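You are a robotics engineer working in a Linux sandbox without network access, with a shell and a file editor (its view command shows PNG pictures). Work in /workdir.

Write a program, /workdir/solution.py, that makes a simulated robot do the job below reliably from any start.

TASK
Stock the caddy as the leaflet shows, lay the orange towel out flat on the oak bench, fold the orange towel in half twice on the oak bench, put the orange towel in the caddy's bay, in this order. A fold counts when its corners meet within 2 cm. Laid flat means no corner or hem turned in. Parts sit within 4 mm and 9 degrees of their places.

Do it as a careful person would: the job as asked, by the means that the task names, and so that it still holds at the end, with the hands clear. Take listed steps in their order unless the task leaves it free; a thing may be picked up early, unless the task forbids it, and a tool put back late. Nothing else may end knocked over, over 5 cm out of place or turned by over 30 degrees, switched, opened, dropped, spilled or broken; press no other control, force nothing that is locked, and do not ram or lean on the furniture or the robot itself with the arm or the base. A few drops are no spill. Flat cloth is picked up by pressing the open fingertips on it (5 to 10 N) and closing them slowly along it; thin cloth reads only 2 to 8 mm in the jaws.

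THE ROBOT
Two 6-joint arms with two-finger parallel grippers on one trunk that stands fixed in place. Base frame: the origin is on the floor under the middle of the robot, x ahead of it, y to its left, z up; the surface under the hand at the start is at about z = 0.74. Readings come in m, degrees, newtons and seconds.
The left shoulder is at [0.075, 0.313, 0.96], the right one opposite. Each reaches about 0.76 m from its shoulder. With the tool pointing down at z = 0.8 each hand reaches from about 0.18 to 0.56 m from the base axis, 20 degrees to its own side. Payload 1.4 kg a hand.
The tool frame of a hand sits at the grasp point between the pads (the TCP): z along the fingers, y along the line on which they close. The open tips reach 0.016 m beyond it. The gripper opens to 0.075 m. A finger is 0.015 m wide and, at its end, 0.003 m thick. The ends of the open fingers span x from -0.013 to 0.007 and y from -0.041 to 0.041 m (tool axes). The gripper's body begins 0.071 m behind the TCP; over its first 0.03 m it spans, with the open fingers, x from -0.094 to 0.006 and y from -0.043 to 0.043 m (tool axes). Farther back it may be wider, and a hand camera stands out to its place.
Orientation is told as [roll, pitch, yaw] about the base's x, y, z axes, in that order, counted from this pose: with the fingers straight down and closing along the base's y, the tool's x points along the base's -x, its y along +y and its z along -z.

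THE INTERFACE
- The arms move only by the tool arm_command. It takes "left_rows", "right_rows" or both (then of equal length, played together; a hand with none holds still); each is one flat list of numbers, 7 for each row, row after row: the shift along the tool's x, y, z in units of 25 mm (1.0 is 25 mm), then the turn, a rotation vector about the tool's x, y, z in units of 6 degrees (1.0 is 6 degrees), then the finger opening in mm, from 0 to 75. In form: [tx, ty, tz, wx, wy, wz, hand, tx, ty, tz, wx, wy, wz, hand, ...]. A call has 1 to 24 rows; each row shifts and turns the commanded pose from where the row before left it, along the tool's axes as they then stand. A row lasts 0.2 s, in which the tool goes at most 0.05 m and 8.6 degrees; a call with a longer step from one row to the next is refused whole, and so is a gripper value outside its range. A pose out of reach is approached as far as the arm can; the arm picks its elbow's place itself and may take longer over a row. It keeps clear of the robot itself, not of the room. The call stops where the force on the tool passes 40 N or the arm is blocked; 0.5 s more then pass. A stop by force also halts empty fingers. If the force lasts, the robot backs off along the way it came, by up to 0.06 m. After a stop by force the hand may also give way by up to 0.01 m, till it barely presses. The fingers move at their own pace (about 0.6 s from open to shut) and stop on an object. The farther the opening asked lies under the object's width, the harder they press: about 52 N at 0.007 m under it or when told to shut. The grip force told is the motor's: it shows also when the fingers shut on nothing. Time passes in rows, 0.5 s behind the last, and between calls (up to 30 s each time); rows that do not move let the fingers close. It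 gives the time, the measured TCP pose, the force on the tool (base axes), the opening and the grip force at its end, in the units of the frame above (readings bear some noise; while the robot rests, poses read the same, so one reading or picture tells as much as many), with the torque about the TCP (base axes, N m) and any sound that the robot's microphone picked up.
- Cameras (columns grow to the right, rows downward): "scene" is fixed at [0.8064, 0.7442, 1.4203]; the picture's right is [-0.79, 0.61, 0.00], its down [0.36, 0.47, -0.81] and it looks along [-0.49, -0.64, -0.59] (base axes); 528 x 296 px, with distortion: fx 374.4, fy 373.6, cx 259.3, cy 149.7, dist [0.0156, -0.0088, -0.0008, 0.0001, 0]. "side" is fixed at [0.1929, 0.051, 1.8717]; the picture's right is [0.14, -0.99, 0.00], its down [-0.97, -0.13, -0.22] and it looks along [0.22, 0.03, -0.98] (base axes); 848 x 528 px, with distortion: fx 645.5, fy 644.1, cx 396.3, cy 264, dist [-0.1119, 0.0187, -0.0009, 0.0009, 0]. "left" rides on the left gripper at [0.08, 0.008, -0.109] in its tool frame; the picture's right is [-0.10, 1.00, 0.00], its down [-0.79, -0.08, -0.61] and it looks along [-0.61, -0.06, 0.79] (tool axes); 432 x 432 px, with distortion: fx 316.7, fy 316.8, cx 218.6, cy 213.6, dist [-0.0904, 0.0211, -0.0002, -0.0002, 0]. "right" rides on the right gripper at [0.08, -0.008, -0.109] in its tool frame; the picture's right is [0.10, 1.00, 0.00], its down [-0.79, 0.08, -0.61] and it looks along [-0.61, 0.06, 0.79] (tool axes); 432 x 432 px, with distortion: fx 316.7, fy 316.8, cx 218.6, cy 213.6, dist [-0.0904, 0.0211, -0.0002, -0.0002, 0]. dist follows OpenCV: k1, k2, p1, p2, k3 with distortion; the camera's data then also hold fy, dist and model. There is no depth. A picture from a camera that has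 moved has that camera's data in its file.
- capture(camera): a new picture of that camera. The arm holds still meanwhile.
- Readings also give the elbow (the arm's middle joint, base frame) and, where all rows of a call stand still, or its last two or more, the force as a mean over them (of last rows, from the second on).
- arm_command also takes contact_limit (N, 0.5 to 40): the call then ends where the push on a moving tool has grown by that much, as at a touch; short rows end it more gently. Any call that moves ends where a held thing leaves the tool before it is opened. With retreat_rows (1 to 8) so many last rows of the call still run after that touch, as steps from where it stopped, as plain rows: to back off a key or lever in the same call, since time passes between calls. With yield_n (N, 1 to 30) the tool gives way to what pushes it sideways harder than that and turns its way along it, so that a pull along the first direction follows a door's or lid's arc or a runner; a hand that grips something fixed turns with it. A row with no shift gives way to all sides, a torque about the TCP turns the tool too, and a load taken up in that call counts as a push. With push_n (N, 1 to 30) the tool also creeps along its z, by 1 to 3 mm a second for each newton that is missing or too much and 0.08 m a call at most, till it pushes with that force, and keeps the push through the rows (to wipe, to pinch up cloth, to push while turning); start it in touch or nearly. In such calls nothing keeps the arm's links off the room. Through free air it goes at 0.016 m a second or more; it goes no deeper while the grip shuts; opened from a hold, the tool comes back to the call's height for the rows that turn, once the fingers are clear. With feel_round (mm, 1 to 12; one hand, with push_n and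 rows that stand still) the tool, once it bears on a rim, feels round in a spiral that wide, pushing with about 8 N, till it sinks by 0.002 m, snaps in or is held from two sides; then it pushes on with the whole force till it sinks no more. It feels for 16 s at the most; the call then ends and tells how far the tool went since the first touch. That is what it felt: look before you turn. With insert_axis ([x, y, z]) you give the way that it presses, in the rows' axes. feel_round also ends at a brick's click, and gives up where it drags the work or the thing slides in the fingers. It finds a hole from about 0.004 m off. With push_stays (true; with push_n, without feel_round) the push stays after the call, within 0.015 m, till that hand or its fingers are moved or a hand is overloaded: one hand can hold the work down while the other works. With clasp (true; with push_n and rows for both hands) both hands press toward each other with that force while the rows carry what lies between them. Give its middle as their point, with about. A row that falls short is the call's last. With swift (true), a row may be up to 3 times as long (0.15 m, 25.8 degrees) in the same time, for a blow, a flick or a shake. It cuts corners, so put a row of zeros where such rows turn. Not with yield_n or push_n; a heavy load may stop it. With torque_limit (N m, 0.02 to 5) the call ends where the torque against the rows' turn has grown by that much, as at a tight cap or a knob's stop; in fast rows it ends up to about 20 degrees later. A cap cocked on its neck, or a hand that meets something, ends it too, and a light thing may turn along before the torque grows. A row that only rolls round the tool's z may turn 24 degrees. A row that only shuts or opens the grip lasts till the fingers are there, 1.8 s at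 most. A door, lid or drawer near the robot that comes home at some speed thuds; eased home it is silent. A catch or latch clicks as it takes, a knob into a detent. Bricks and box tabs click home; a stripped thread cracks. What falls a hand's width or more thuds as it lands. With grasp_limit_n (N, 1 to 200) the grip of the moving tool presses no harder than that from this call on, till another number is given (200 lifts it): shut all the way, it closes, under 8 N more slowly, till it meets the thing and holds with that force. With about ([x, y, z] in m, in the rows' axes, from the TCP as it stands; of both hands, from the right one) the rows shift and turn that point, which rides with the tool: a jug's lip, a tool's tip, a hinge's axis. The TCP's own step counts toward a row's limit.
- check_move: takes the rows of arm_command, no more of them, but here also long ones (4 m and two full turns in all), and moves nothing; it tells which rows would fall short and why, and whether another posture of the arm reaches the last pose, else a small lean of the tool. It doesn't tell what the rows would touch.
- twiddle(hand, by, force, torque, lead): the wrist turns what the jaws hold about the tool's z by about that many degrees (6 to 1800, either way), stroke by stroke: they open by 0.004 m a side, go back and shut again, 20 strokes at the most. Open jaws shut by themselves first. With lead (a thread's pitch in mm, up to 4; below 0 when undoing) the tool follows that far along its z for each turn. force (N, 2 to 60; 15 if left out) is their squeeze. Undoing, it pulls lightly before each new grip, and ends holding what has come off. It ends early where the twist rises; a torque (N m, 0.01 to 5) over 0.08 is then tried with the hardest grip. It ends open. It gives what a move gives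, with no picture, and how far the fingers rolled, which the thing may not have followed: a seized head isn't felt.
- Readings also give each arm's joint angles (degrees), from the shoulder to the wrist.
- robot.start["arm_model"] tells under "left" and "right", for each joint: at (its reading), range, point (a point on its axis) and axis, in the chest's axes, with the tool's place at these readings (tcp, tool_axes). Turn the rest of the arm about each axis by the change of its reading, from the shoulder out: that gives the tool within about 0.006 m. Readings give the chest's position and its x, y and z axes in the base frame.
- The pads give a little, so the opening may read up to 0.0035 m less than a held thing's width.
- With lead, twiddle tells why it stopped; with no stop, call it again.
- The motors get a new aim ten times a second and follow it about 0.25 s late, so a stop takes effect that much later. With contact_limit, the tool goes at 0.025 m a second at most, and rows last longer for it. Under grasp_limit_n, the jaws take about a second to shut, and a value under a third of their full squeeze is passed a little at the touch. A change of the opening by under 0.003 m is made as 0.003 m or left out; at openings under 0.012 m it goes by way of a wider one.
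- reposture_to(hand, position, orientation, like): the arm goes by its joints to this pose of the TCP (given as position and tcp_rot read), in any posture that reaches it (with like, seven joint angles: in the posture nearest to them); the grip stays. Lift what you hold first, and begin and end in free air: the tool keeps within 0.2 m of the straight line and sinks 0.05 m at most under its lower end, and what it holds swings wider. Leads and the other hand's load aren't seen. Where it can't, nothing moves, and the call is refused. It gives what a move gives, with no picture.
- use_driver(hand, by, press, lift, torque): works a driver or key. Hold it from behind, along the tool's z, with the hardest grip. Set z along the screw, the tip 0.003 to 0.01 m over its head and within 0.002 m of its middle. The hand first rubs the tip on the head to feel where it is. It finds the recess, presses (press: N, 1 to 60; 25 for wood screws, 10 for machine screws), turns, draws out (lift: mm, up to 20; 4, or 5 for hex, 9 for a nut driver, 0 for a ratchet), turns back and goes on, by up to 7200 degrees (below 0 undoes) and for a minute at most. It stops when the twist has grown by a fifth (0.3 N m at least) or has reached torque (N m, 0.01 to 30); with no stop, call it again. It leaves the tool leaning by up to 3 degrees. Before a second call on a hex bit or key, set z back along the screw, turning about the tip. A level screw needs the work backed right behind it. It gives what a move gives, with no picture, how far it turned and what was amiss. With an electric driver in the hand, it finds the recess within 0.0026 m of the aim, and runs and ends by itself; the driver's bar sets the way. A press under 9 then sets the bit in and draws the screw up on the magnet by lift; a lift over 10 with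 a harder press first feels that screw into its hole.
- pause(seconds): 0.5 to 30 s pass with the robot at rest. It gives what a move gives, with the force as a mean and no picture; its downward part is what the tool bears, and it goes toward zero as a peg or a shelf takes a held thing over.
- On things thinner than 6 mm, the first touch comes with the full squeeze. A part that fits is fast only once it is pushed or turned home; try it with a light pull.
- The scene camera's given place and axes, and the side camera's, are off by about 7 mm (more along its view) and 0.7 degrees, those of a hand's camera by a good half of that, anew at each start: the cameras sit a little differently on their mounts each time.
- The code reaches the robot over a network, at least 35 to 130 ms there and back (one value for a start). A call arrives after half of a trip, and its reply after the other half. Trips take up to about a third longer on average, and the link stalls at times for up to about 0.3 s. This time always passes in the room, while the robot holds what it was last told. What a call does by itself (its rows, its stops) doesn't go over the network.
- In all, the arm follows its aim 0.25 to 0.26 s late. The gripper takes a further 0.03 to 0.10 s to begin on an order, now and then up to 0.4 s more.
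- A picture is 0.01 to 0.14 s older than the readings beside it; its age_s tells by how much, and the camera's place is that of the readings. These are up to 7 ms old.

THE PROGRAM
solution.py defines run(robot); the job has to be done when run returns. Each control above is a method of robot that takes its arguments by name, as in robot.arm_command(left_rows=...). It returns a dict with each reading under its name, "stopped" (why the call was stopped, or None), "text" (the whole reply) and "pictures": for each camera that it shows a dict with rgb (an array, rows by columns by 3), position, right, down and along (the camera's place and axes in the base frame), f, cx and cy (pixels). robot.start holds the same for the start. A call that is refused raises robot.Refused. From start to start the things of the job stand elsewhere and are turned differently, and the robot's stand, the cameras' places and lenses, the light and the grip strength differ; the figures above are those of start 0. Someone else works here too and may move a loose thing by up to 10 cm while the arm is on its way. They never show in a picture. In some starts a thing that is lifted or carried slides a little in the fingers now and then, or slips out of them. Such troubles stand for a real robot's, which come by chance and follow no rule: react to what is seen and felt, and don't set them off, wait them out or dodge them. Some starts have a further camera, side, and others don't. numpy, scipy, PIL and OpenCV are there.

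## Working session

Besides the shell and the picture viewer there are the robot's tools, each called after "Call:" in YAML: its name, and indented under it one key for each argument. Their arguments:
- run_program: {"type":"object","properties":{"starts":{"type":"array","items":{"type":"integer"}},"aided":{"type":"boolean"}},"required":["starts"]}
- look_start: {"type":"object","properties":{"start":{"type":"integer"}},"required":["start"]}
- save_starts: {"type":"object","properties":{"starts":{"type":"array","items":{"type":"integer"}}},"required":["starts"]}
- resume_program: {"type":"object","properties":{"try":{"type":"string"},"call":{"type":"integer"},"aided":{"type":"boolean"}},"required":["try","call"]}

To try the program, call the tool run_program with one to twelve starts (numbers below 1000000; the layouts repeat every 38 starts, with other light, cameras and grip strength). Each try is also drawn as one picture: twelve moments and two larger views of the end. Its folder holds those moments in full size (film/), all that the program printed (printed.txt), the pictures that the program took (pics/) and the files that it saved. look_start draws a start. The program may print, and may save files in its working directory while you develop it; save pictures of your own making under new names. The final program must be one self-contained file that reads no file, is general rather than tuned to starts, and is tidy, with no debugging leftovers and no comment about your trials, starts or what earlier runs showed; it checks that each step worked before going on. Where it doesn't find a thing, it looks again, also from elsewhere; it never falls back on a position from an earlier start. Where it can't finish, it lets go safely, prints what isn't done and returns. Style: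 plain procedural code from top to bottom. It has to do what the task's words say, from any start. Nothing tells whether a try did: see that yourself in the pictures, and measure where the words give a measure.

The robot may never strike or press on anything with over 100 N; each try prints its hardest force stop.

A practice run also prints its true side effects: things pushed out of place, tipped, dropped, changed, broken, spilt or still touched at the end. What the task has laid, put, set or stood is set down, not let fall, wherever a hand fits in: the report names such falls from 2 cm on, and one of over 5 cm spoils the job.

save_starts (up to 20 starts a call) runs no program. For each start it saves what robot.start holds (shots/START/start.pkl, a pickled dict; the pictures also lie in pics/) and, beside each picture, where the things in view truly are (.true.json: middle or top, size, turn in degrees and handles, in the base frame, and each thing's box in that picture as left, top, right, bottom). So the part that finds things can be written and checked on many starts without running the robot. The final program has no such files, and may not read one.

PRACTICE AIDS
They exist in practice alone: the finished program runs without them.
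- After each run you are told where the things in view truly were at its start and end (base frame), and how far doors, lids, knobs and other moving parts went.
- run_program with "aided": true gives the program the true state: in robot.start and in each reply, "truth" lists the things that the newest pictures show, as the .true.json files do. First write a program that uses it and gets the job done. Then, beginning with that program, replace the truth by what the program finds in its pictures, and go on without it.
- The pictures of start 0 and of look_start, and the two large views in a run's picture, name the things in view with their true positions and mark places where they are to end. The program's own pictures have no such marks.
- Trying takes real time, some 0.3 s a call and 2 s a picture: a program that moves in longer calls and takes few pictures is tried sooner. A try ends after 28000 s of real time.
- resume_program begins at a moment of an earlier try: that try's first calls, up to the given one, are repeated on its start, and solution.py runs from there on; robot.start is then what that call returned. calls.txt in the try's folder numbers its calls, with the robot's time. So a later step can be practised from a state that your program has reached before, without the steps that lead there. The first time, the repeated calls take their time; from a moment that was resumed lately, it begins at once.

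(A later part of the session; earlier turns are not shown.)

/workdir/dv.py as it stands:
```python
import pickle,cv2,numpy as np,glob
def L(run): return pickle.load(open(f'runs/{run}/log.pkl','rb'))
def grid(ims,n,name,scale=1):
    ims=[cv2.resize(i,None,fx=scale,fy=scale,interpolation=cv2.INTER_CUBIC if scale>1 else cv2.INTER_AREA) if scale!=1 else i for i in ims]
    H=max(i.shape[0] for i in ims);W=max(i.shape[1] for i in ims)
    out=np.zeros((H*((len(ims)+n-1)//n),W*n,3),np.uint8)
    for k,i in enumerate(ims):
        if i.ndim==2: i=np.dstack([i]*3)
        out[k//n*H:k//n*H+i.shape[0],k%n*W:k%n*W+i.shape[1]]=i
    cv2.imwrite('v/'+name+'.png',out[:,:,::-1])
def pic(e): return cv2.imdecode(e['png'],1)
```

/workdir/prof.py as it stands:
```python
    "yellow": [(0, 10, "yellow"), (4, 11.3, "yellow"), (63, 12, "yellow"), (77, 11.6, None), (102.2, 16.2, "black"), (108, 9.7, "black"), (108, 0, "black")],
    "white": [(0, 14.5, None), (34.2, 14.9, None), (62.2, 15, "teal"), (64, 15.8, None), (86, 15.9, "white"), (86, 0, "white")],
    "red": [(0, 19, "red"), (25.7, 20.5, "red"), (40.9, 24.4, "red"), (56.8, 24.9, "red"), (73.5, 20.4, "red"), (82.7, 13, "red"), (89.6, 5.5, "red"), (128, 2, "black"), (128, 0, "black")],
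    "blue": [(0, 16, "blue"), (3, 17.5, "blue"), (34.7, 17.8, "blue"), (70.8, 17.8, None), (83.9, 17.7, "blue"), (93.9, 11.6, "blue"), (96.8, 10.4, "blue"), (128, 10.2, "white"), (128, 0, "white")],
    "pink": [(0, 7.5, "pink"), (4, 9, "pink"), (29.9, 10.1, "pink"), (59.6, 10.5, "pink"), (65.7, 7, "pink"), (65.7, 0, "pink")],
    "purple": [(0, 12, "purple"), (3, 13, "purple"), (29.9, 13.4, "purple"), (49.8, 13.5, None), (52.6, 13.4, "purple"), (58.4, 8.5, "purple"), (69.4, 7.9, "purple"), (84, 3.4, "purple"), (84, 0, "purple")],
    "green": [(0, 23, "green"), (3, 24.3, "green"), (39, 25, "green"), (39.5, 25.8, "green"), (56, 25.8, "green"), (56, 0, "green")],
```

```bash
cd /workdir && cat t55.py && cat t56.py && cat src/survey.py && ls runs | tail -30
```

```text
exec(open('t38.py').read().split('\nif __name__')[0])
exec(open('src/job.py').read())
import pickle
SL=[];OUT=[]
def snap(*a): pass
def mark(n): pass
def extra(): return ''
def keep(*a): pass
def log(*a):
    if a[0]=='station':
        if 'stow' in OUT[-1] and a[2]['r'][2]>.95: OUT.append(' stow:%d,%d,%d'%(a[2]['r'][2]*1000,*a[2]['r'][3:5]))
        SL.append(a[1])
        if a[1]<-2 and os.environ.get('V'): print('   ',OUT[-1],*a[1:])
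    if a[0]=='fold1' and a[1]<0 and os.environ.get('V'): print('   ',a)
    if a[0] in('fold1',): OUT.append(' f1 %d'%round(a[1]))
    if a[0]=='fold2': OUT.append(' f2 '+'/'.join('%d'%round(p[0]) for p in a[2]))
    if a[0]=='stow': OUT.append(' stow %d yaw%d t%d/%d way%d'%(round(a[2]),a[3][3],a[3][4],a[5][4],bearing(a[4])))
    if a[0]=='travel' and state['held']['right']: OUT.append(' lift%d'%(a[2]*100))
    if a[0]=='travel' and a[3]<-0.004: OUT.append(' TR%s%d'%(a[1],a[3]*1000))
    if a[0] in('PUT DOWN','PINCH FAILED','draw out'): OUT.append(' '+a[0])
def fake(middle,ahead,half):
    span=np.arange(-0.32,0.32,FINE); P=np.stack(np.broadcast_arrays(middle[0]+span[:,None],middle[1]+span[None,:],CLOTH_Z),-1)
    m=((np.abs((P-middle)@ahead)<half[0]+.002)&(np.abs((P-middle)@cross(UP,ahead))<half[1]+.002)).astype(np.float32)
    g=globals(); old={k:g[k] for k in('project','sample','colour_mask','dark_lines')}
    g.update(project=lambda *a:0,sample=lambda im,p:im,colour_mask=lambda *a:m,dark_lines=lambda v:m*0)
    c=cloth_map([{'clear':m*0+1}],middle); g.update(old); return c
class Robot:
    def __init__(s):
        s.pose={h:(np.array([.29,SIDES[h]*.39,.97]),tool_axes(0)) for h in OTHER}; s.w={h:.075 for h in OTHER}; s.t=0; s.shut=.004; s.calls=0
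    def reply(s):
        r={'stopped':None,'time':s.t,'text':''}
        for h,(p,R) in s.pose.items():
            p=p+max(0,.7415-true_pose(h,joints_for(h,p,R))[0][2]+.016)*UP
            r.update({h+'_position':p,h+'_tcp_rot':Rotation.from_matrix(R@TOOL_DOWN.T).as_euler('xyz',degrees=True),h+'_grip_width':s.w[h],h+'_contact_force':[0,0,0]})
        return r
    def arm_command(s,grasp_limit_n=None,**k):
        assert len({len(v) for v in k.values()})==1
        for name,rows in k.items():
            h=name[:-5]; rows=np.reshape(rows,(-1,7)); assert len(rows)<=24 and np.isfinite(rows).all()
            for r in rows:
                assert np.linalg.norm(r[:3])<=2 and np.linalg.norm(r[3:6])*6<=8.6 and 0<=r[6]<=75,r
                p,R=s.pose[h]; s.pose[h]=p+R@r[:3]*.025,R@rot(np.radians(r[3:6]*6)); s.w[h]=max(s.shut,r[6]/1000)
        s.t+=len(rows)*.2+.7; s.calls+=1; return s.reply()
LAG=LAG*0
look=lambda h:None
edge_shift=lambda *a:0
see_tray=lambda:True
def slide_tray(g): state['things']['tray']['at']=g
def layout(): return S
def part(name):
    for h in OTHER: park(h)
    OUT.append('%s/%d'%(name,round(min(SL))) if SL else name); SL.clear()
for S in map(int,sys.argv[1:]):
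    setup(S); t0=time.time(); del state['things']['towel']; OUT.clear()
    R=state['robot']=Robot(); state.update(reply=R.reply(),loose={h:np.zeros(6) for h in OTHER},way={h:np.zeros(6) for h in OTHER},held={h:None for h in OTHER},grip={h:75. for h in OTHER}); state['aim']={h:read_pose(h) for h in OTHER}
    middle,ahead=make_room()
    OUT.append('%2d f%.2f (%.3f %5.2f %3d)'%(S,state['front'],*middle[:2],bearing(ahead)))
    c=fake(middle,ahead,(.155,.155)); note_towel(middle,ahead)
    for held in (None,ahead)*(not os.environ.get('Q')):
        holds,way=plan_laying(c,15,held,[],ahead); hang_and_lay(pinch(holds,.05,8,np.zeros(3),THINNEST),way,middle,ahead,.05); part(' lay%d'%bearing(way))
    OUT.append(' %d'%(1000*(slope_to(middle,-ahead)[0]-slope_to(middle,-ahead)[-1])[0]))
    if not os.environ.get('Q'): fold_once(c,0); part('')
    c=fake(middle-.0775*ahead,ahead,(.0775,.155)); R.shut=.008; fold_again(c,0); part('')
    c=fake(middle-.0775*ahead-.0775*cross(UP,ahead),ahead,(.0775,.0775)); R.shut=.016; stow(c,0); part('')
    if S%4==0 and not os.environ.get('Q'):
        draw_out(c,45,middle,.05,.008); part(''); put_down(['left','right'])
    print(''.join(OUT),'%.0fs'%(time.time()-t0),flush=True)
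import sys,re,glob,json,numpy as np
run=sys.argv[1]
for f in sorted(glob.glob('runs/%s_start*/log.txt'%run), key=lambda s:int(re.search(r'start(\d+)',s).group(1))):
    s=int(re.search(r'start(\d+)',f).group(1)); out=[]; last=None; stage=0
    for l in open(f):
        w=l.split()
        if len(w)<3 or not w[0].isdigit(): continue
        if w[2]=='TOWEL':
            c=np.array(json.loads(re.search(r'\[\[.*?\]\]',l).group(0)))[:,:2]; rest=l.split(']]')[1].split()
            D=np.linalg.norm(c[:,None]-c[None],axis=2)
            if w[3]=='seen':
                if stage==1: out.append('F1(%d,%d)'%tuple(sorted(D[np.triu_indices(4,1)])[:2]))
                elif stage==2: out.append('F2(%d)'%D.max())
                elif stage==3: out.append('S?(%d,%s)'%(D.max(),rest[0]))
                else: out.append(rest[0])
                stage=0
            if w[3]=='end': out.append('END(%d)'%D.max())
        elif w[2]=='fold1': stage=1
        elif w[2]=='fold2': stage=2; out.append('<%s>'%w[3])
        elif w[2]=='stow': stage=3; out.append('<%s>'%w[3])
        elif w[2]=='PINCH': out.append('x')
        elif w[2]=='PUT': out.append('PD')
        elif w[2]=='draw': out.append('DO')
        elif w[2]=='ROUND': out.append('|%s|'%('OK' if 'None' in l else 'no'))
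    print(s,s%38,' '.join(out))


# ---------------------------------------------------------------- finding things

STEPS = [("yellow", "white", "red", "blue"), ("pink", "purple", "green")]
SUPPLIES = STEPS[0] + STEPS[1]
# Places (x, y to the hand's own side, z, yaw to that side, tilt) from which the two hands look over the bench.
OUTLOOKS = [(0.27, 0.34, 0.98, 5, 0), (0.43, 0.33, 0.98, 0, 10), (0.42, 0.16, 0.97, -15, 10), (0.27, 0.17, 0.99, -25, -5)]
MORE_OUTLOOKS = [(0.25, 0.42, 0.98, 30, 0), (0.4, 0.44, 0.98, 15, 15), (0.33, 0.25, 0.98, -60, -10), (0.33, 0.3, 0.98, 60, -10)]


def hole_of(name, caddy=None):
    caddy = caddy or state["things"]["caddy"]
    return caddy["at"] + caddy["axes"] @ [RINGS[name][0], RINGS[name][1], 0]


def level_at(point):
    """The height of what a thing stands on there."""
    for name, half, level in (("tray", TRAY_HALF, TRAY_FLOOR), ("caddy", CADDY_HALF, CADDY_FLOOR)):
        thing = state["things"].get(name)
        if thing and (np.abs((point - thing["at"]) @ thing["axes"])[:2] < half).all():
            return level
    return BENCH_Z if "tray" in state["things"] else TRAY_FLOOR


def is_ring(view, thing):
    """Whether what looks like this supply is only its ring on the caddy."""
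    if "caddy" not in state["things"]:
        return False
    spots = on_level(view, project(view, thing["at"] + UP * np.array([[0.02], [0.04], [0.06]])), CADDY_TOP)
    return np.linalg.norm(spots - hole_of(thing["name"]), axis=1).min() < 0.035


def spot(view, name, slack=0.3, anywhere=True):
    """The caddy or a standing supply as this view shows it: where it was known to be, else anywhere."""
    others = [thing for thing in state["things"].values() if thing["name"] in PROFILES]
    known, seen = state["things"].get(name), None
    if known and name == "caddy":
        seen = fit_thing(view, known, freedom(0.01, 0.003 * slack, slack, 3), others, (9, 6, 3, 2.5, 2))
        seen = seen if seen and seen["match"] > 0.55 and len(seen["edges"][0]) >= 40 else None
    elif known:
        seen = fit_thing(view, known, freedom(0.01, 0.002 * slack, slack, 0), others)
        seen = seen if seen and seen["match"] > 0.5 and seen["whole"] > 0.2 and fill_of(view, seen) > 0.25 else None
    if seen or not anywhere:
        return seen
    if name == "caddy":
        return find_caddy(view, others, slack)
    seen = find_standing(view, name, level_at(known["at"]) if known else TRAY_FLOOR, others, slack)
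    if seen and abs(level_at(seen["at"]) - seen["at"][2]) > 0.0015 and slack < 1:
        seen = find_standing(view, name, level_at(seen["at"]), others, slack)
    return seen if seen and not is_ring(view, seen) and abs(seen["at"][1]) < 0.6 else None


def upright(seen):
    """The thing as it must truly stand: level, on what is under it."""
    name = seen["name"]
    return {"name": name, "at": np.array([*seen["at"][:2], CADDY_TOP if name == "caddy" else level_at(seen["at"])]),
            "axes": rot(UP * math.radians(bearing(seen["axes"][:, 0]))) if name == "caddy" else np.eye(3)}


def record(view, seen, within=0.005):
    """Keeps a sighting for the calibration. A thing seen away from its known place has been moved."""
    known = state["things"].get(seen["name"])
    if known is None or np.linalg.norm((known["at"] - seen["at"])[:2]) > within or abs(wrap(bearing(known["axes"][:, 0]) - bearing(seen["axes"][:, 0]))) > 300 * within:
        known = state["things"][seen["name"]] = upright(seen)
    state["sightings"].append({"view": {key: view[key] for key in ("hand", "joints", "K")} if "light" not in view else view["light"], "thing": known, "edges": seen["edges"]})
    view["light"] = state["sightings"][-1]["view"]
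    place_stocked()


def place_stocked():
    for name in state["stocked"]:
        state["things"][name] = {"name": name, "at": hole_of(name) - (CADDY_TOP - CADDY_FLOOR) * UP, "axes": np.eye(3), "sunk to": CADDY_TOP}


def update(view):
    """Notes where things stand that this view shows away from their known places."""
    for name in ("caddy",) + SUPPLIES:
        known = state["things"].get(name)
        if name in state["stocked"] or any(held and held["name"] == name for held in state["held"].values()):
            continue
        seen = spot(view, name)
        if not seen or seen["match"] < 0.62 or seen["whole"] < 0.3:
            continue
        if known is None or np.linalg.norm((seen["at"] - known["at"])[:2]) > max(0.012, 0.12 * np.linalg.norm(seen["at"] - view["t"]) ** 2):
            log('UPDATE', name, truth_of(seen), known and np.round(known['at'], 3))  #dev
            record(view, seen)


def look_over(outlooks):
    """Both hands look from these places, together."""
    pictures = []
    for x, y, z, yaw, tilt in outlooks:
        goals = {hand: read_joints(hand, np.array([x, side * y, z]), tool_axes(side * yaw, tilt)) for hand, side in (("left", 1), ("right", -1))}
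        count = max(len(by_joints(hand, joints_now(hand), goal, 0.04)) for hand, goal in goals.items())
        command({hand: list(np.linspace(joints_now(hand), goal, count + 1)[1:]) for hand, goal in goals.items()})
        pictures += [look(hand) for hand in goals]
    return pictures


def first_sightings(views):
    """Finds each thing where most of the views agree that it is, before the arms are calibrated."""
    state["sightings"] = []
    for name in ("caddy",) + SUPPLIES:
        state["things"].pop(name, None)
        found = [(view, seen) for view in views for seen in [spot(view, name, state["slack"])] if seen]
        groups = [[(view, seen) for view, seen in found if np.linalg.norm((seen["at"] - middle["at"])[:2]) < 0.015 * state["slack"]] for _, middle in found]
        for view, seen in max(groups, key=lambda group: sum(seen["whole"] for _, seen in group), default=[]):
            record(view, seen, 1.0)
    calibrate()
    for view in views:
        place_view(view)


def survey():
    """Looks the bench over, finds everything and calibrates the arms. False if it finds no caddy or no supply."""
    views = look_over(OUTLOOKS)
    for hand in OTHER:
        state["gains"][hand] = oak_gains([view["rgb"] for view in views if view["hand"] == hand])
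    for view in views:
        balance(view, state["gains"][view["hand"]])
    for outlook in [None] + MORE_OUTLOOKS:
        views += look_over([outlook]) if outlook else []
        for hand in OTHER:
            tips = find_fingertips([view for view in views if view["hand"] == hand])
            if tips is not None:
                state["tips"][hand] = tips
        calibrate()
        for view in views:
            place_view(view)
        first_sightings(views)
        if len(state["tips"]) == 2 and "caddy" in state["things"] and sum(name in state["things"] for name in SUPPLIES) >= 5:
            break
    if "caddy" not in state["things"] or not any(name in state["things"] for name in SUPPLIES):
        return False
    note_fixtures(views)
    state["slack"], state["berth"] = 1.5, 0.045
    park("right")
    middle = np.median([state["things"][name]["at"] for name in SUPPLIES if name in state["things"]], axis=0) + 0.04 * UP
    views += [look_at("left", middle, *way) for way in ((-70, 0, 0.33), (0, 0, 0.3), (70, 0, 0.33), (0, 30, 0.36))]
    park("left")
    rings = np.mean([hole_of(name) for name in SUPPLIES], axis=0)
    views += [look_at("right", rings, *way) for way in ((-65, 0, 0.25), (0, 35, 0.27), (65, 0, 0.25), (0, 0, 0.24))]
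    park("right")
    views = [view for view in views if view]
    for hand in OTHER:
        tips = find_fingertips([view for view in views if view["hand"] == hand])
        state["tips"][hand] = state["tips"][hand] if tips is None else tips
    first_sightings(views)
    note_fixtures(views)
    state["sightings"] = []
    for name in SUPPLIES:
        if name in state["things"]:
            state["things"][name] = upright(state["things"][name])
    for view in views:
        for name in ("caddy",) + SUPPLIES:
            seen = spot(view, name, 0.5, False)
            if seen:
                record(view, seen, 0.015)
    calibrate()
    for view in views:
        place_view(view)
    note_fixtures(views)
    state["berth"] = 0.025
    return True


def note_fixtures(views):
    """Finds the leaflet, the tray, the bench's front edge and the heap of the towel."""
    supplies = [state["things"][name]["at"] for name in SUPPLIES if name in state["things"]]
    for name, thing in (("leaflet", find_leaflet(views)), ("tray", find_tray(views, np.median(supplies, axis=0)))):
        if thing:
            state["things"][name] = dict(thing, name=name)
    state["front"] = find_front_edge(views)
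    state["left end"] = find_left_end(views, state["front"])
    note_heap(views)


def towel_mask(views):
    orange = ndimage.binary_opening(share_of(views, "orange", MAP_POINTS + 0.003 * UP)[0] > 0.4, iterations=2)
    labels, count = ndimage.label(ndimage.binary_closing(orange, iterations=2))
    return ndimage.binary_fill_holes(labels == 1 + np.argmax(np.bincount(labels.ravel())[1:])) if count else None


def note_heap(views):
    mask = towel_mask(views)
    if mask is not None:
        (x, y), size, turn = cv2.minAreaRect((MAP_POINTS[mask][:, :2] * 1000).astype(np.float32))
        state["things"]["towel"] = {"name": "towel", "at": np.array([x / 1000, y / 1000, BENCH_Z]), "axes": rot(UP * math.radians(turn)),
                                    "half": np.array(size) / 2000, "top": BENCH_Z + 0.055}


def begin(robot):
    state.clear()
    state.update(robot=robot, reply=robot.start, things={}, sightings=[], tips={}, mount={}, slack=4.0, berth=0.06,
                 unknowns={hand: np.zeros(UNKNOWNS) for hand in OTHER}, gains={hand: np.ones(3) for hand in OTHER},
                 way={hand: np.zeros(6) for hand in OTHER}, loose={hand: np.zeros(6) for hand in OTHER}, touches={hand: [] for hand in OTHER},
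                 stocked=[], grip={hand: 75.0 for hand in OTHER}, held={hand: None for hand in OTHER})
    state["aim"] = {hand: read_pose(hand) for hand in OTHER}
    for hand, (p, R) in state["aim"].items():
        camera = view_of(robot.start["pictures"][hand])
        state["mount"][hand] = (camera["t"] - p) @ R, R.T @ camera["R"]
019_start12
020_start12
021_start12
022_start12
023_start12
024_start12
025_start12
026_start12
027_start12
028_start12
029_start12
030_start12
031_start12
032_start12
033_start40
033_start43
033_start48
033_start50
034_start76
034_start77
034_start78
034_start79
034_start82
034_start83
034_start84
034_start85
034_start89
034_start90
034_start96
034_start98
```

```bash
cd /workdir && cat t57.py && cat t23.py && cat st.sh && sed -n 1,200p src/stock.py | tail -70
```

```text
import sys,re,glob,json,numpy as np
run=sys.argv[1]
def nums(s): return np.array([float(x) for x in re.findall(r'-?\d+\.?\d*(?:e-?\d+)?',s)])
def C(l): return np.array(json.loads(re.search(r'\[\[.*?\]\]',l).group(0)))
for f in sorted(glob.glob('runs/%s_start*/log.txt'%run), key=lambda s:int(re.search(r'start(\d+)',s).group(1))):
    s=int(re.search(r'start(\d+)',f).group(1)); ev=None
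    for l in open(f):
        w=l.split()
        if len(w)<3 or not w[0].isdigit(): continue
        rest=' '.join(w[3:])
        if w[2]=='TOWEL' and w[3]=='seen':
            if ev and 'down' in ev:
                c0,c1=ev['c0'],C(l); o=np.argsort(c0[:,1]); R,Lf=o[:2],o[2:]
                L1,L2=R[np.argsort(c0[R,2])]; L4,L3=Lf[np.argsort(c0[Lf,2])]
                way=(c0[R].mean(0)-c0[Lf].mean(0))*[1,1,0]; way/=np.linalg.norm(way); lat=np.array([-way[1],way[0],0])
                h,d=ev['hold'][:3]*1000,ev['down'][:3]*1000
                m=(h-c0[L4])@way; dd=(c1[L1]-d)@way
                rel=[(c1[k]-c1[L1]) for k in (L2,L3,L4)]
                print(s,ev['hand'][0],'w %.1f'%ev['w'],'m %d d %d'%(m,dd),'res %d'%((c1[L4]-c1[L1])@way-(m-dd)),'inset %d'%((c0[L3]-c0[L4])@way),'along',[round(r@way) for r in rel],'lat',[round(r@lat) for r in rel],'latpred %d'%((d-c1[L1])@lat-(h-c0[L4])@lat),'off %d'%((h-c0[L4])@lat),'hold',ev['hold'][3:].round(),'down',ev['down'][2].round(4),ev['down'][3:].round(),'top',l.split(']]')[1].split()[1])
            ev=None; last=C(l)
        elif w[2]=='fold2': ev=dict(c0=last)
        elif ev is not None:
            if w[2]=='holds': ev['hold']=nums(rest)[:6]
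            elif w[2]=='down': ev['down']=nums(rest)[:6]; ev['hand']=w[3]
            elif w[2]=='closed': ev['w']=nums(rest)[9]*1000
from dv import *
import sys
# run:k for hand views, run:tag:cam for snaps
ims=[]
for a in sys.argv[3:]:
    p=a.split(':'); D=L(p[0])
    if len(p)==2: im=pic(D['log'][int(p[1])])
    else:
        im=cv2.imdecode([s for s in D['snaps'] if s[0]==p[1] and s[1]==p[2]][int(p[3]) if len(p)>3 else 0][2],1)
        if p[2]=='side': im=im[60:492,210:642]
        else: im=cv2.resize(im[20:296,110:386],(432,432),interpolation=cv2.INTER_CUBIC)
    ims.append(im)
grid(ims,int(sys.argv[1]),'a',float(sys.argv[2]))
# towel part of a log, compact
awk '/MARK stocked/{f=1} f' runs/$1/log.txt | grep -v -E " (move|travel|nudge|station|MOVED|span|MARK|holds|edge|down|pressed|closed|caddy) |TOWEL (pinched|hung|taut|lain|over|down|[123][a-z]*) " | sed -E 's/array//g; s/ +/ /g; s/, /,/g; s/\[ /[/g' | cut -c1-${2:-170}
    if not seen or np.linalg.norm((seen["at"] - was)[:2]) > 0.012:
        return False
    goal = seen["at"] + p - was, R
    if clearance(hand, goal, open_for(name, 0.02), None, (name,)) < 0:
        return False
    travel(hand, (goal[0] + 0.08 * back, R))
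    view = look(hand)
    again = spot(view, name)
    if again and np.linalg.norm((again["at"] - seen["at"])[:2]) > 0.012:
        record(view, again)
        return False
    log('again', name, truth_of(again) if again else None)  #dev
    if again and again["whole"] > 0.6 * seen["whole"]:
        seen, goal = again, (again["at"] + p - was, R)
    slide(hand, goal, 0.016)
    settle(hand, goal[0], 0.0025)
    pose = tool_now(hand)
    set_grip([hand], 0.0, grasp_limit_n=SOFT_GRIP if name == "red" else 200)
    held = in_tool(standing(name, seen["at"]), pose)
    held["at"][1] = 0.0
    if name == "red":
        held["shown to"] = 0.027
    state["held"][hand] = held
    log('gripped', name, width_now(hand))  #dev
    del state["things"][name]
    if holding(hand):
        slide(hand, (tool_now(hand)[0] + 0.03 * UP, R), 0.01)
        if holding(hand):
            see_held(hand, look(hand))
            return True
    state["held"][hand], state["things"][name] = None, standing(name, seen["at"])
    set_grip([hand], open_for(name, 0.02))
    slide(hand, (goal[0] + 0.08 * back, R))
    return False


def carrying_pose(hand, foot, R):
    """The pose near the axes R at which the held supply stands upright with its foot there."""
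    held = state["held"][hand]
    axis = R @ held["axes"][:, 2]
    R = rot(unit(cross(axis, UP)) * math.acos(min(1.0, axis[2]))) @ R
    return foot - R @ held["at"], R


def foot_now(hand):
    return in_room(state["held"][hand], tool_now(hand))["at"]


def let_go(hand, back):
    """Opens the fingers round the supply and draws the hand back."""
    thing = in_room(state["held"][hand], tool_now(hand))
    set_grip([hand], min(0.075, width_now(hand) + 0.006))
    set_grip([hand], open_for(thing["name"], 0.012))
    state["held"][hand] = None
    state["things"][thing["name"]] = upright(thing)
    p, R = tool_now(hand)
    command({hand: straight(hand, (p, R), (p + 0.02 * back, R), 0.007) + straight(hand, (p + 0.02 * back, R), (p + 0.08 * back, R), 0.02)})


def lower(hand, level):
    """Lowers the held supply in small steps till it rests, near that level; False if it meets nothing."""
    owed = 0.0
    while holding(hand) and foot_now(hand)[2] > level - 0.012:
        step = 0.0025 if foot_now(hand)[2] < level + 0.01 else 0.004
        owed = max(0.0, 0.9 * owed + step + nudge(hand, step)[2])
        if owed > (0.0035 if foot_now(hand)[2] < level + 0.009 else 0.009):
            if abs(foot_now(hand)[2] - level) < 0.009:
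                state["touches"][hand].append((joints_now(hand), state["held"][hand]["at"], level))
            return holding(hand)
    return False
```

```bash
cd /workdir && sed -n 200,400p src/stock.py && wc -l src/*.py prof.py && python t56.py 034
```

```text
    return False


def set_down(hand, foot, approach):
    """Stands the held supply on the bench."""
    (_, R), back = approach
    name = state["held"][hand]["name"]
    travel(hand, carrying_pose(hand, foot + 0.03 * UP, R))
    if not holding(hand):
        return False
    see_held(hand, look(hand))
    slide(hand, carrying_pose(hand, foot + 0.011 * UP, R), 0.005)
    lower(hand, foot[2])
    if not holding(hand):
        return False
    log('down', name, np.round((foot_now(hand) - foot) * 1000, 1))  #dev
    let_go(hand, back)
    calibrate(2)
    view = look(hand)
    seen = spot(view, name)
    log('stood', name, truth_of(seen) if seen else None)  #dev
    if seen:
        record(view, seen, 0.0)
    else:
        del state["things"][name]
    return bool(seen)


def steer_in(hand, hole):
    """Steers the held supply's foot down into the hole in small steps; False if it comes to rest on the rim."""
    owed = 0.0
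    for count in range(24):
        off = hole - foot_now(hand)
        if off[2] > 0.006 or owed > 0.0045 or not holding(hand):
            break
        aside = np.clip(off * [1, 1, 0], -0.003, 0.003) * (off[2] < 0.001 and owed < 0.003)
        step = 0.0005 if -0.0055 < off[2] < -0.002 and np.linalg.norm(aside) > 0.0009 and count < 12 else 0.0028
        went = nudge(hand, step, aside)
        owed = max(0.0, 0.9 * owed + step + went[2]) * (off[2] > -0.006)
    log('in', np.round((foot_now(hand) - hole) * 1000, 1), count)  #dev
    return holding(hand) and foot_now(hand)[2] < hole[2] - 0.005


def feel_in(hand, hole):
    """Feels round on the rim with the held supply till it sinks into the hole."""
    play({hand: [STILL + [state["grip"][hand]]]}, push_n=4, feel_round=6, insert_axis=[float(x) for x in -state["aim"][hand][1][2]])
    log('feel', np.round((foot_now(hand) - hole) * 1000, 1), state['reply'][hand + '_contact_force'], state['reply']['stopped'], extra())  #dev
    state["aim"][hand] = read_pose(hand) if state["reply"]["stopped"] else pose_for(hand, bearing_down(hand, state["held"][hand]["at"], 4))
    press(hand, state["held"][hand]["at"], 0.5)
    return holding(hand) and foot_now(hand)[2] < hole[2] - 0.005


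def sight_hole(hand, on_rim):
    """Looks at the held supply and its ring; gives where the ring is, or None. A supply that rests on the rim has a known height."""
    view, name = look(hand), state["held"][hand]["name"]
    if not on_rim:
        see_held(hand, view)
    carried = state["things"][name] = in_room(state["held"][hand], view["tool"])
    caddy = spot(view, "caddy")
    del state["things"][name]
    log('hover', name, truth_of(caddy) if caddy else None)  #dev
    if not caddy:
        return None
    record(view, caddy, 0.008)
    hole = hole_of(name, caddy)
    rise = hole[2] - carried["at"][2]
    if on_rim and abs(rise) < 0.005:
        sight = carried["at"] - view["t"]
        state["held"][hand] = in_tool(dict(carried, at=carried["at"] + sight * rise / min(sight[2], -0.1)), view["tool"])
        log('rim', name, round(rise * 1000, 1), np.round((foot_now(hand) - hole) * 1000, 1), true_miss(name))  #dev
    return hole


def insert(hand, approach):
    """Stands the held supply in its ring."""
    (_, R), back = approach
    name = state["held"][hand]["name"]
    planned = hole_of(name)
    travel(hand, carrying_pose(hand, planned + 0.024 * UP, R))
    hole = sight_hole(hand, False) if holding(hand) else None
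    if hole is None and holding(hand):
        view = look_at(hand, planned, 0, 15, 0.33)
        caddy = view and spot(view, "caddy")
        if caddy:
            record(view, caddy, 0.008)
        elif not look_for("caddy"):
            return False
        hole = hole_of(name)
        if np.linalg.norm(hole - planned) < 0.012:
            travel(hand, carrying_pose(hand, hole + 0.024 * UP, R))
    if not holding(hand) or np.linalg.norm(hole - planned) > 0.012:
        return False
    for _ in range(4):
        slide(hand, carrying_pose(hand, hole + 0.012 * UP, R), 0.004)
        if steer_in(hand, hole) or not holding(hand):
            break
        seen = sight_hole(hand, True)
        hole = hole if seen is None else seen
        if np.linalg.norm((foot_now(hand) - hole)[:2]) < 0.005 and feel_in(hand, hole):
            break
        slide(hand, carrying_pose(hand, hole + 0.022 * UP, R), 0.008)
        seen = sight_hole(hand, False)
        hole = hole if seen is None else seen
    else:
        return False
    lower(hand, CADDY_FLOOR)
    log('floor', name, np.round((foot_now(hand) - hole) * 1000, 1))  #dev
    if not holding(hand):
        return False
    let_go(hand, back)
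    state["stocked"].append(name)
    calibrate(2)
    place_stocked()
    return is_stocked(hand, name)


def is_stocked(hand, name):
    """Checks that the supply stands in its ring."""
    for turn in (None, 0, 50):
        view = look(hand) if turn is None else look_at(hand, hole_of(name) + 0.02 * UP, turn, 10, 0.27)
        seen = view and spot(view, name, 0.3, False)
        log('left in', name, true_miss(name), seen and (round(seen['match'], 2), round(seen['whole'], 2), np.round((seen["at"] - hole_of(name)) * 1000, 1)))  #dev
        if seen and np.linalg.norm((seen["at"] - hole_of(name))[:2]) < 0.006:
            return True
    state["stocked"].remove(name)
    del state["things"][name]
    return False


def look_for(name):
    """Looks for the caddy or a standing supply over the bench."""
    for outlooks in (OUTLOOKS, MORE_OUTLOOKS):
        for hand in OTHER:
            park(OTHER[hand])
            side = np.sign(ARM_BASE[hand][1])
            for x, y, z, yaw, tilt in outlooks:
                travel(hand, (np.array([x, side * y, z]), tool_axes(side * yaw, tilt)))
                view = look(hand)
                seen = spot(view, name, 0.5)
                if seen:
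                    log('found', name, truth_of(seen))  #dev
                    record(view, seen)
                    return True
    return False


def approach_holding(hand, foot):
    """The best way to bring the supply to foot, gripped as it is."""
    held = state["held"][hand]
    tilt = math.degrees(math.asin(np.clip(-held["axes"][0, 2], -1, 1)))
    return max((best_approach(hand, held["name"], foot, tilt, -held["at"] @ held["axes"][:, 2], 0.012, strain) for strain in (0, 3)), key=lambda way: way[0])


def put_aside(hand):
    """Stands the held supply on a free place of the bench."""
    name = state["held"][hand]["name"]
    ways = [(approach_holding(hand, place), place) for place in handover_spots(name)]
    (merit, *approach), place = max(ways, key=lambda way: way[0][0], default=((-1e9,), None))
    return merit > 0 and set_down(hand, place, approach)


def plan_handover(name, at, hole):
    """A place on the bench to which the left hand can bring the supply and from which the right can stock it."""
    best = -3, None, None, None
    for strain in (0, 3, 6):
        for place in handover_spots(name):
            merit, here, there = plan_grip("left", name, at, place, strain)
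            if merit > max(0, best[0] + strain / 2):
                merit = min(merit, plan_grip("right", name, place, hole, strain)[0])
            if merit > max(0, best[0] + strain / 2):
                best = merit - strain / 2, place, here, there
            if best[0] > 4:
                return best[1:]
    return best[1:]


def stock(name):
    """Brings one supply into its ring, by way of the bench where the right hand doesn't reach it well."""
    handed_over = False
    for _ in range(8):
        if name not in state["things"] and not look_for(name):
            return False
        at, hole = state["things"][name]["at"], hole_of(name) - 0.022 * UP
        must, merit = handed_over or at[1] < -0.2, -1e9
        for strain in (0, 4) if must else (0,) * int(np.linalg.norm((at - ARM_BASE["right"])[:2]) < 0.53):
            if merit < 4:
                merit, here, there = plan_grip("right", name, at, hole, strain)
        if merit > (0 if must else 4):
            park("left")
            if pick("right", name, here):
                for _ in range(3):
                    if insert("right", there):
                        return True
                    if not holding("right"):
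                        break
                    merit, *there = approach_holding("right", hole_of(name) - 0.022 * UP)
                    if merit < 2:
                        break
        else:
            park("right")
            place, here, there = plan_handover(name, at, hole)
    81 src/bench.py
   175 src/cal.py
    43 src/cam.py
    58 src/dev.py
    56 src/devmore.py
    63 src/devmotion.py
    79 src/job.py
    96 src/kin.py
   344 src/move.py
    54 src/see.py
   231 src/see2.py
   414 src/stock.py
   202 src/survey.py
   756 src/towel.py
     7 prof.py
  2659 total
76 0 0.38 0.86 0.98 F1(8,10) |no| 0.51 x 0.5 0.49 x 0.5 0.49 0.55 0.42 x 0.42 0.49 0.83
77 1 0.38 0.86 0.98 1.0 F1(11,20) <0.058> x F2(322) |no| 0.52 0.53 0.48 0.91 0.97 0.95
78 2 0.39 0.88 0.82 0.99 F1(9,17) |no| 0.5 x 0.49 0.51 0.97 F1(10,19) <0.042> F2(47) <0.066> x S?(47,0.28) <0.07> x S?(50,0.28) <0.074> END(74) S?(74,0.28) |no| 0.28 DO 0.24
79 3 0.38 0.88 0.93 1.0 F1(13,14) <0.078> F2(18) <0.056> x S?(18,0.27) <0.06> x S?(17,0.27) <0.064> END(141) S?(141,0.28) |no| 0.28 DO 0.45 0.69 0.79 0.99 F1(5,14) |no| 0.49 x 0.5
82 6 0.38 0.82 x 0.81 0.9 x 0.9 x 0.9 0.91 0.82 x 0.83 1.0 F1(5,13) <0.078> F2(22) |no| 0.27 0.31 DO 0.33 0.35
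83 7 0.4 0.91 x 0.87 1.0 F1(5,8) <0.058> F2(29) <0.073> x S?(29,0.28) <0.074> x S?(29,0.28) <0.074> x S?(29,0.28) <0.074> x S?(29,0.28) |no| 0.28 0.3 0.69 0.99 F1(5,18) <0.058> F2(19) |no| 0.27 0.67
84 8 0.41 0.9 0.88 1.0 F1(14,19) <0.042> F2(16) <0.073> x S?(14,0.26) <0.074> END(20) |OK|
85 9 0.41 0.99 F1(3,27) <0.078> F2(190) |no| 0.26 DO x 0.27 DO x 0.28 DO 0.27 0.27 x 0.26 x 0.26 x 0.26 0.68 PD 0.63 1.0 0.99
89 13 0.39 0.88 0.74 1.0 F1(4,9) <0.058> F2(15) <0.056> x S?(13,0.27) <0.06> x S?(17,0.28) <0.064> END(48) S?(48,0.24) |no| 0.24 DO 0.23 0.35 0.55
90 14 0.39 0.91 x 0.9 0.88 x 0.88 0.94 1.0 F1(12,17) <0.042> F2(11) <0.056> x S?(15,0.26) <0.06> x S?(17,0.26) <0.064> END(34) |OK|
96 20 0.4 0.97 1.0 F1(4,13) <0.042> F2(16) <0.066> x S?(17,0.27) <0.07> x S?(18,0.27) <0.074> END(20) |OK|
98 22 0.38 0.7 1.0 F1(5,10) <0.058> F2(26) <0.056> x S?(23,0.27) <0.06> x S?(20,0.27) <0.064> END(94) |OK|
```

```bash
cd /workdir && sh st.sh 034_start84 260 | tail -42; grep -E " (pressed|closed) " runs/034_start84/log.txt | tail -4 | cut -c1-220
```

```text
827 #106 TOWEL seen [[252,127,743],[258,-180,744],[533,-138,743],[558,106,747]] 0.88 0.777 
827 #106 shape [[0.242,-0.152],[0.553,-0.173],[0.562,0.108],[0.26,0.134]] [[286.0,281.0],[311.0,303.0]] [-0.007 -0.005 -0.004 -0.004] 1.018
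827 #106 pair 5.9 [0.562 0.106] [0.252 0.127] 3.6 {'l': [0.286,0.111,74.167,-6.0],'r': [0.526,0.1,83.167,42.0]}
902 #108 TOWEL opened [[590,156,743],[282,176,747],[260,-141,743],[572,-155,744]] 1.0 0.75 
926 #112 odds [0.0016 0.0013 0.0017 0.0017]
926 #112 cloth 1.042 0 [0.424 0.011 0.743]
926 #112 TOWEL seen [[589,158,743],[282,176,747],[260,-141,743],[573,-155,744]] 1.0 0.749 
926 #112 shape [[0.255,-0.137],[0.577,-0.153],[0.584,0.162],[0.278,0.176]] [[322.0,307.0],[315.0,315.0]] [-0.005 -0.005 0.001 -0.005] 1.011
926 #112 creases [0,0,0,0,0]
927 #112 fold1 5.5 {'left': ([0.58048657,0.14063059,0.74175 ,-47.65099156,24. ,-4.17781726]),'right': ([0.56329647,-0.13013465,0.74175 ,42.34900844,18. ,4.17781726])}
978 #118 TOWEL opened [[274,160,758],[283,177,743],[253,-140,743],[267,-144,767]] 0.53 0.767 
1007 #122 odds [0.0014 0.0015 0.0016 0.001 ]
1007 #122 cloth 0.533 0 [0.34 0.009 0.748]
1007 #122 TOWEL seen [[274,160,758],[283,177,743],[253,-140,743],[267,-145,766]] 0.53 0.766 
1007 #122 shape [[0.253,-0.149],[0.405,-0.157],[0.431,0.161],[0.272,0.178]] [[153.0,160.0],[328.0,318.0]] [-0.011 -0.002 0. -0.01 ] 1.015
1008 #122 shape [[0.253,-0.149],[0.405,-0.157],[0.431,0.161],[0.272,0.178]] [[153.0,160.0],[328.0,318.0]] [-0.011 -0.002 0. -0.01 ] 1.015
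1008 #122 creases [29,0,0,0,0]
1008 #122 fold2 0.042 [(4.0,'left',([0.313,0.155,0.744,-4.021,12. ,-7.674])),(4.2,'right',([0.348,0.145,0.744,-4.021,36. ,-7.674]))]
1046 #125 TOWEL opened [[261,-144,754],[265,-135,764],[255,-129,743],[262,-138,749]] 0.28 0.777 
1070 #129 odds [0.0014 0.0009 0.0014 0.0011]
1070 #129 cloth 0.263 0 [0.332 -0.062 0.756]
1070 #129 TOWEL seen [[261,-144,754],[265,-135,764],[255,-129,743],[262,-138,749]] 0.28 0.777 
1070 #129 shape [[0.252,-0.145],[0.409,-0.137],[0.413,0.011],[0.258,0.025]] [[158.0,155.0],[170.0,148.0]] [-0.01 -0.002 -0.003 -0.005] 1.014
1071 #129 shape [[0.252,-0.145],[0.409,-0.137],[0.413,0.011],[0.258,0.025]] [[158.0,155.0],[170.0,148.0]] [-0.01 -0.002 -0.003 -0.005] 1.014
1071 #129 creases [49,0,0,0,0]
1073 #130 stow 0.073 11.7 [0.331 -0.111 0.746 -1.799 12. 10.203] [-0.09 -1. 0. ] [0.354 -0.441 0.936 -5.341 12. 0. ]
1099 #131 PINCH FAILED [0.0133]
1101 #131 TOWEL opened [[267,-148,751],[264,-137,760],[262,-136,743],[272,-147,747]] 0.26 0.787 
1123 #135 odds [0.0017 0.0017 0.0016 0.0015]
1123 #135 cloth 0.253 0 [0.334 -0.065 0.756]
1123 #135 TOWEL seen [[267,-148,751],[264,-137,760],[262,-136,743],[272,-147,747]] 0.26 0.786 
1123 #135 shape [[0.257,-0.142],[0.411,-0.142],[0.413,0.005],[0.259,0.02]] [[162.0,146.0],[154.0,155.0]] [-0.007 0.002 -0.002 -0.006] 1.02
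1123 #135 creases [2,0,0,0,0]
1126 #136 stow 0.074 11.7 [0.334 -0.107 0.746 -0.731 12. 10.065] [-0.09 -1. 0. ] [0.354 -0.441 0.936 -5.341 12. 0. ]
1169 #141 TOWEL opened [[265,-506,759],[266,-502,767],[270,-504,749],[277,-519,756]] 0.27 0.783 
1180 #144 odds [0.0007 0.0005 0.0006]
1180 #144 TOWEL end [[265,-506,759],[266,-502,767],[270,-504,749],[277,-519,756]] 0.27 0.783 
1180 #144 bay [-0.034 -0.017]
1180 #144 shape [[0.261,-0.515],[0.418,-0.52],[0.435,-0.37],[0.281,-0.352]] [[158.0,155.0],[164.0,151.0]] [-0.011 0.003 -0.002 -0.001] 1.021
1180 #144 creases [6,0,0,0,0]
1180 #144 ROUND None
1180 #144 END real 2369 cpu 92
1093 #130 pressed right [ 4.7  0.7 -0.8 -1.5  0.9 -0.7] [-0.3, 0.6, 14.3] 
1098 #131 closed right [ 3.9 22.   1.7 -2.3  0.8 -3.5] [-1.3, -4.4, 16.2] 0.0143 
1144 #136 pressed right [ 1.  -0.9 -1.5 -0.6 -0.4 -1.7] [-1.0, 0.3, 12.0] 
1149 #137 closed right [ 1.  20.9  2.2 -0.1 -0.2 -4.6] [-0.4, -4.4, 15.1] 0.0155 
```

```bash
cd /workdir && for f in runs/034_start*/log.txt; do awk -v n=$(echo $f | sed 's/.*start//; s/\/.*//') '$3=="stow"{s="S "$4" m"$5" t"$(NF>10?10:10)} $3=="fold2"{s="F2"} $3=="fold1"||$3=="pair"||$3=="draw"{s=""} s!=""&&$3=="pressed"{$1=$2=$3=$4="";p=$0; sub(/\].*/,"",p)} s!=""&&$3=="closed"{w=$0; sub(/.*\] /,"",w); print n,s,p,"w",w}' $f; done | sed -E 's/ +/ /g; s/\[ ?//' ; python t57.py 034 | cut -c1-200; cat t61.py | head -40
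```

```text
77 F2 0.6 3.5 -1.5 -0.1 -0.3 0.9 w 0.0062 
78 F2 1.8 1.4 0.3 -0.2 0.5 0.7 w 0.0103 
78 S 0.066 m11.7 t5.817 2.4 -1.7 0.8 -0. -0.4 -0.4 w 0.0077 
78 S 0.07 m11.8 t12.479 2.3 -1.7 0.7 0.7 0.8 -0.5 w 0.0092 
78 S 0.074 m11.7 t17.762 6.4 -0.3 0.8 0.8 0.5 -0.5 w 0.0132 
79 F2 -0.3 2.7 -1.8 -0.3 -0.3 1.4 w 0.0102 
79 S 0.056 m-4.1 t-0.093 4.2 -0.8 -1.7 0.9 0.8 -0.5 w 0.0078 
79 S 0.06 m-4.4 t-4.267 1.7 2.2 -0.6 1.1 0.1 -0.1 w 0.0088 
79 S 0.064 m-4.3 t-1.137 4.3 13.6 0.9 -0.4 -0.8 4.5 w 0.0167 
82 F2 1.5 2. -0.2 0.8 -0.4 0.6 w 0.0095 
83 F2 0.2 2.2 -0.3 -0.8 -0. 0.7 w 0.0073 stops so far: 2
83 F2 1.5 1.4 -0.9 -0.4 -0.4 0.8 w 0.0088 stops so far: 2
84 F2 -1.6 -1.4 -2.3 -0.3 -0.3 1.2 w 0.0071 
84 S 0.073 m11.7 t-1.799 4.7 0.7 -0.8 -1.5 0.9 -0.7 w 0.0143 
84 S 0.074 m11.7 t-0.731 1. -0.9 -1.5 -0.6 -0.4 -1.7 w 0.0155 
85 F2 1.5 2. 3.3 -0.3 0. 0.9 w 0.0064 
89 F2 -1. 2.5 -0.3 -0.3 -0.3 0.9 w 0.0085 
89 S 0.056 m-8.8 t5.75 3.4 -0.5 0.8 -0.2 0.2 -0.8 w 0.0087 
89 S 0.06 m-8.9 t14.85 3.3 -0.9 0.5 0.8 0.7 -0.8 w 0.0094 
89 S 0.064 m-9.0 t25.8 -1.7 -2.3 0.6 0.4 -0.1 -0.7 w 0.0088 
90 F2 4.3 0.7 -0.2 -1.2 0.5 0.6 w 0.0068 
90 S 0.056 m11.1 t-0.067 -0.1 -3. 0.1 0.5 -0.5 -0.2 w 0.0088 
90 S 0.06 m11.1 t5.081 0.5 -1.2 -0.1 0.6 -0.4 -0.5 w 0.0104 
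90 S 0.064 m10.5 t8.042 0.4 -2. 0.1 1.2 -0.1 0. w 0.0112 
96 F2 0.6 4.1 -0.1 -0.5 -0. 1.2 w 0.0096 stops so far: 2
96 S 0.066 m9.4 t-4.19 0.1 -2.6 0.5 0.3 -0.6 -0.5 w 0.0088 stops so far: 2
96 S 0.07 m9.3 t2.848 -0.6 -3.7 0.3 0.5 0.5 -0.8 w 0.0132 stops so far: 2
96 S 0.074 m9.3 t3.773 1.7 -3.1 0.5 0.5 0.4 -0.7 w 0.014 stops so far: 2
98 F2 -1.3 3. 1.1 -0.5 -0.5 0.2 w 0.008 stops so far: 1
98 S 0.056 m9.4 t-6.433 1.7 -2.6 0.2 0.6 0. -0.6 w 0.009 stops so far: 1
98 S 0.06 m10.8 t-5.536 -0.6 -2.8 -0. 0.7 0.1 -0.6 w 0.0091 stops so far: 1
98 S 0.064 m10.8 t-5.52 0.5 -1.9 0.3 0.2 -0.3 -0.1 w 0.0094 stops so far: 1
78 l w 10.3 m 51 d 23 res -7 inset 10 along [8, 42, 20] lat [15, 23, 14] latpred 7 off 45 hold [ 1. -6. -8.] down 0.7666 [12. -6. -0.] top 0.785
79 l w 10.2 m 51 d 39 res -12 inset 13 along [1, 17, -1] lat [14, 5, -1] latpred -1 off 76 hold [-1. 12. -8.] down 0.7651 [-1. 24. 21.] top 0.778
82 l w 9.5 m 46 d 35 res -9 inset 10 along [-3, 16, 2] lat [5, 16, 6] latpred -1 off 78 hold [-2. 12. -8.] down 0.7666 [-2. 12. 35.] top 0.777
83 l w 7.3 m 48 d 30 res -5 inset 8 along [2, 27, 12] lat [5, 10, 10] latpred 5 off 57 hold [ 1. 12. -8.] down 0.7677 [ 1. 12.  0.] top 0.775
83 l w 8.8 m 48 d 40 res -16 inset 4 along [0, 7, -8] lat [19, 10, 11] latpred 2 off 57 hold [-1. 12. -8.] down 0.7637 [-2. 18. 12.] top 0.79
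84 r w 7.1 m 57 d 40 res -11 inset 17 along [9, 15, 5] lat [8, 7, 10] latpred 11 off 64 hold [-4. 36. -8.] down 0.7643 [-3. 19. 35.] top 0.777
85 l w 6.4 m 35 d 43 res -148 inset 0 along [0, -20, -156] lat [3, -16, 109] latpred 16 off 62 hold [-10.  12.  -8.] down 0.7707 [-11.  35.  21.] top 0.773
89 l w 8.5 m 45 d 37 res -7 inset 9 along [4, 13, 0] lat [2, 8, 0] latpred 0 off 56 hold [ 1. 12. -8.] down 0.7669 [ 2. 12. 12.] top 0.784
90 l w 6.8 m 50 d 42 res -11 inset 16 along [-2, 2, -3] lat [11, 5, 10] latpred 9 off 41 hold [-0. 12. -8.] down 0.7664 [ 0. 11. 21.] top 0.781
96 l w 9.6 m 45 d 36 res -10 inset 13 along [2, 14, -2] lat [3, 6, 3] latpred 4 off 43 hold [-5. 12. -8.] down 0.7678 [-4. 12. 35.] top 0.768
98 l w 8.0 m 43 d 37 res -21 inset 5 along [-5, 11, -15] lat [1, 6, 6] latpred 6 off 42 hold [-19.  12.  -8.] down 0.7675 [ 5. 12. 34.] top 0.772
from lib2 import *
import sys,re,glob,json,lib2
run=sys.argv[1]
def C(l): return np.array(json.loads(re.search(r'\[\[.*?\]\]',l).group(0)))/1000
O=[]; lib2.log=lambda *a:O.append(a)
res=[]
for f in sorted(glob.glob('runs/%s_start*/log.txt'%run)):
    Lg=None; ev=None
    for l in open(f):
        w=l.split()
        if len(w)<3 or not w[0].isdigit(): continue
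        n=int(w[1][1:])
        if w[2]=='TOWEL' and w[3]=='seen': last=C(l); ev=None
        elif w[2]=='fold1': ev=dict(c0=last,n0=n)
        elif ev is not None and w[2]=='TOWEL' and w[3] in('over','down'):
            Lg=Lg or load(f.split('/')[1])
            c0,c=ev['c0'],C(l); o=np.argsort(c0[:,0]); N,F=o[:2],o[2:]; N=N[np.argsort(-c0[N,1])]
            way=unit((c0[N].mean(0)-c0[F].mean(0))*[1,1,0]); lat=np.array([way[1],-way[0],0])
            for i in (0,1):
                out=lat*(1-2*i); v=vw(Lg[n-2+i]); p=np.array([*c[N[i]][:2],0.743])
                O.clear(); a=edge_shift(v,p-0.008*out,p-0.035*out,way); b=edge_shift(v,p-0.006*way,p-0.03*way,out); ev[w[3],i]=np.round([a*1000,b*1000],1),[o[2] for o in O],c[N[i]]
                if w[3]=='down': print(f[14:16],i,'over',*ev['over',i][:2],'down',*ev['down',i][:2],'moved',((ev['down',i][2]-ev['over',i][2])@np.c_[way,out]*1000).round()); res.append(np.r_[ev['over',i][0],ev['down',i][0]])
print(np.median(res,0),np.std(res,0).round(1))
```

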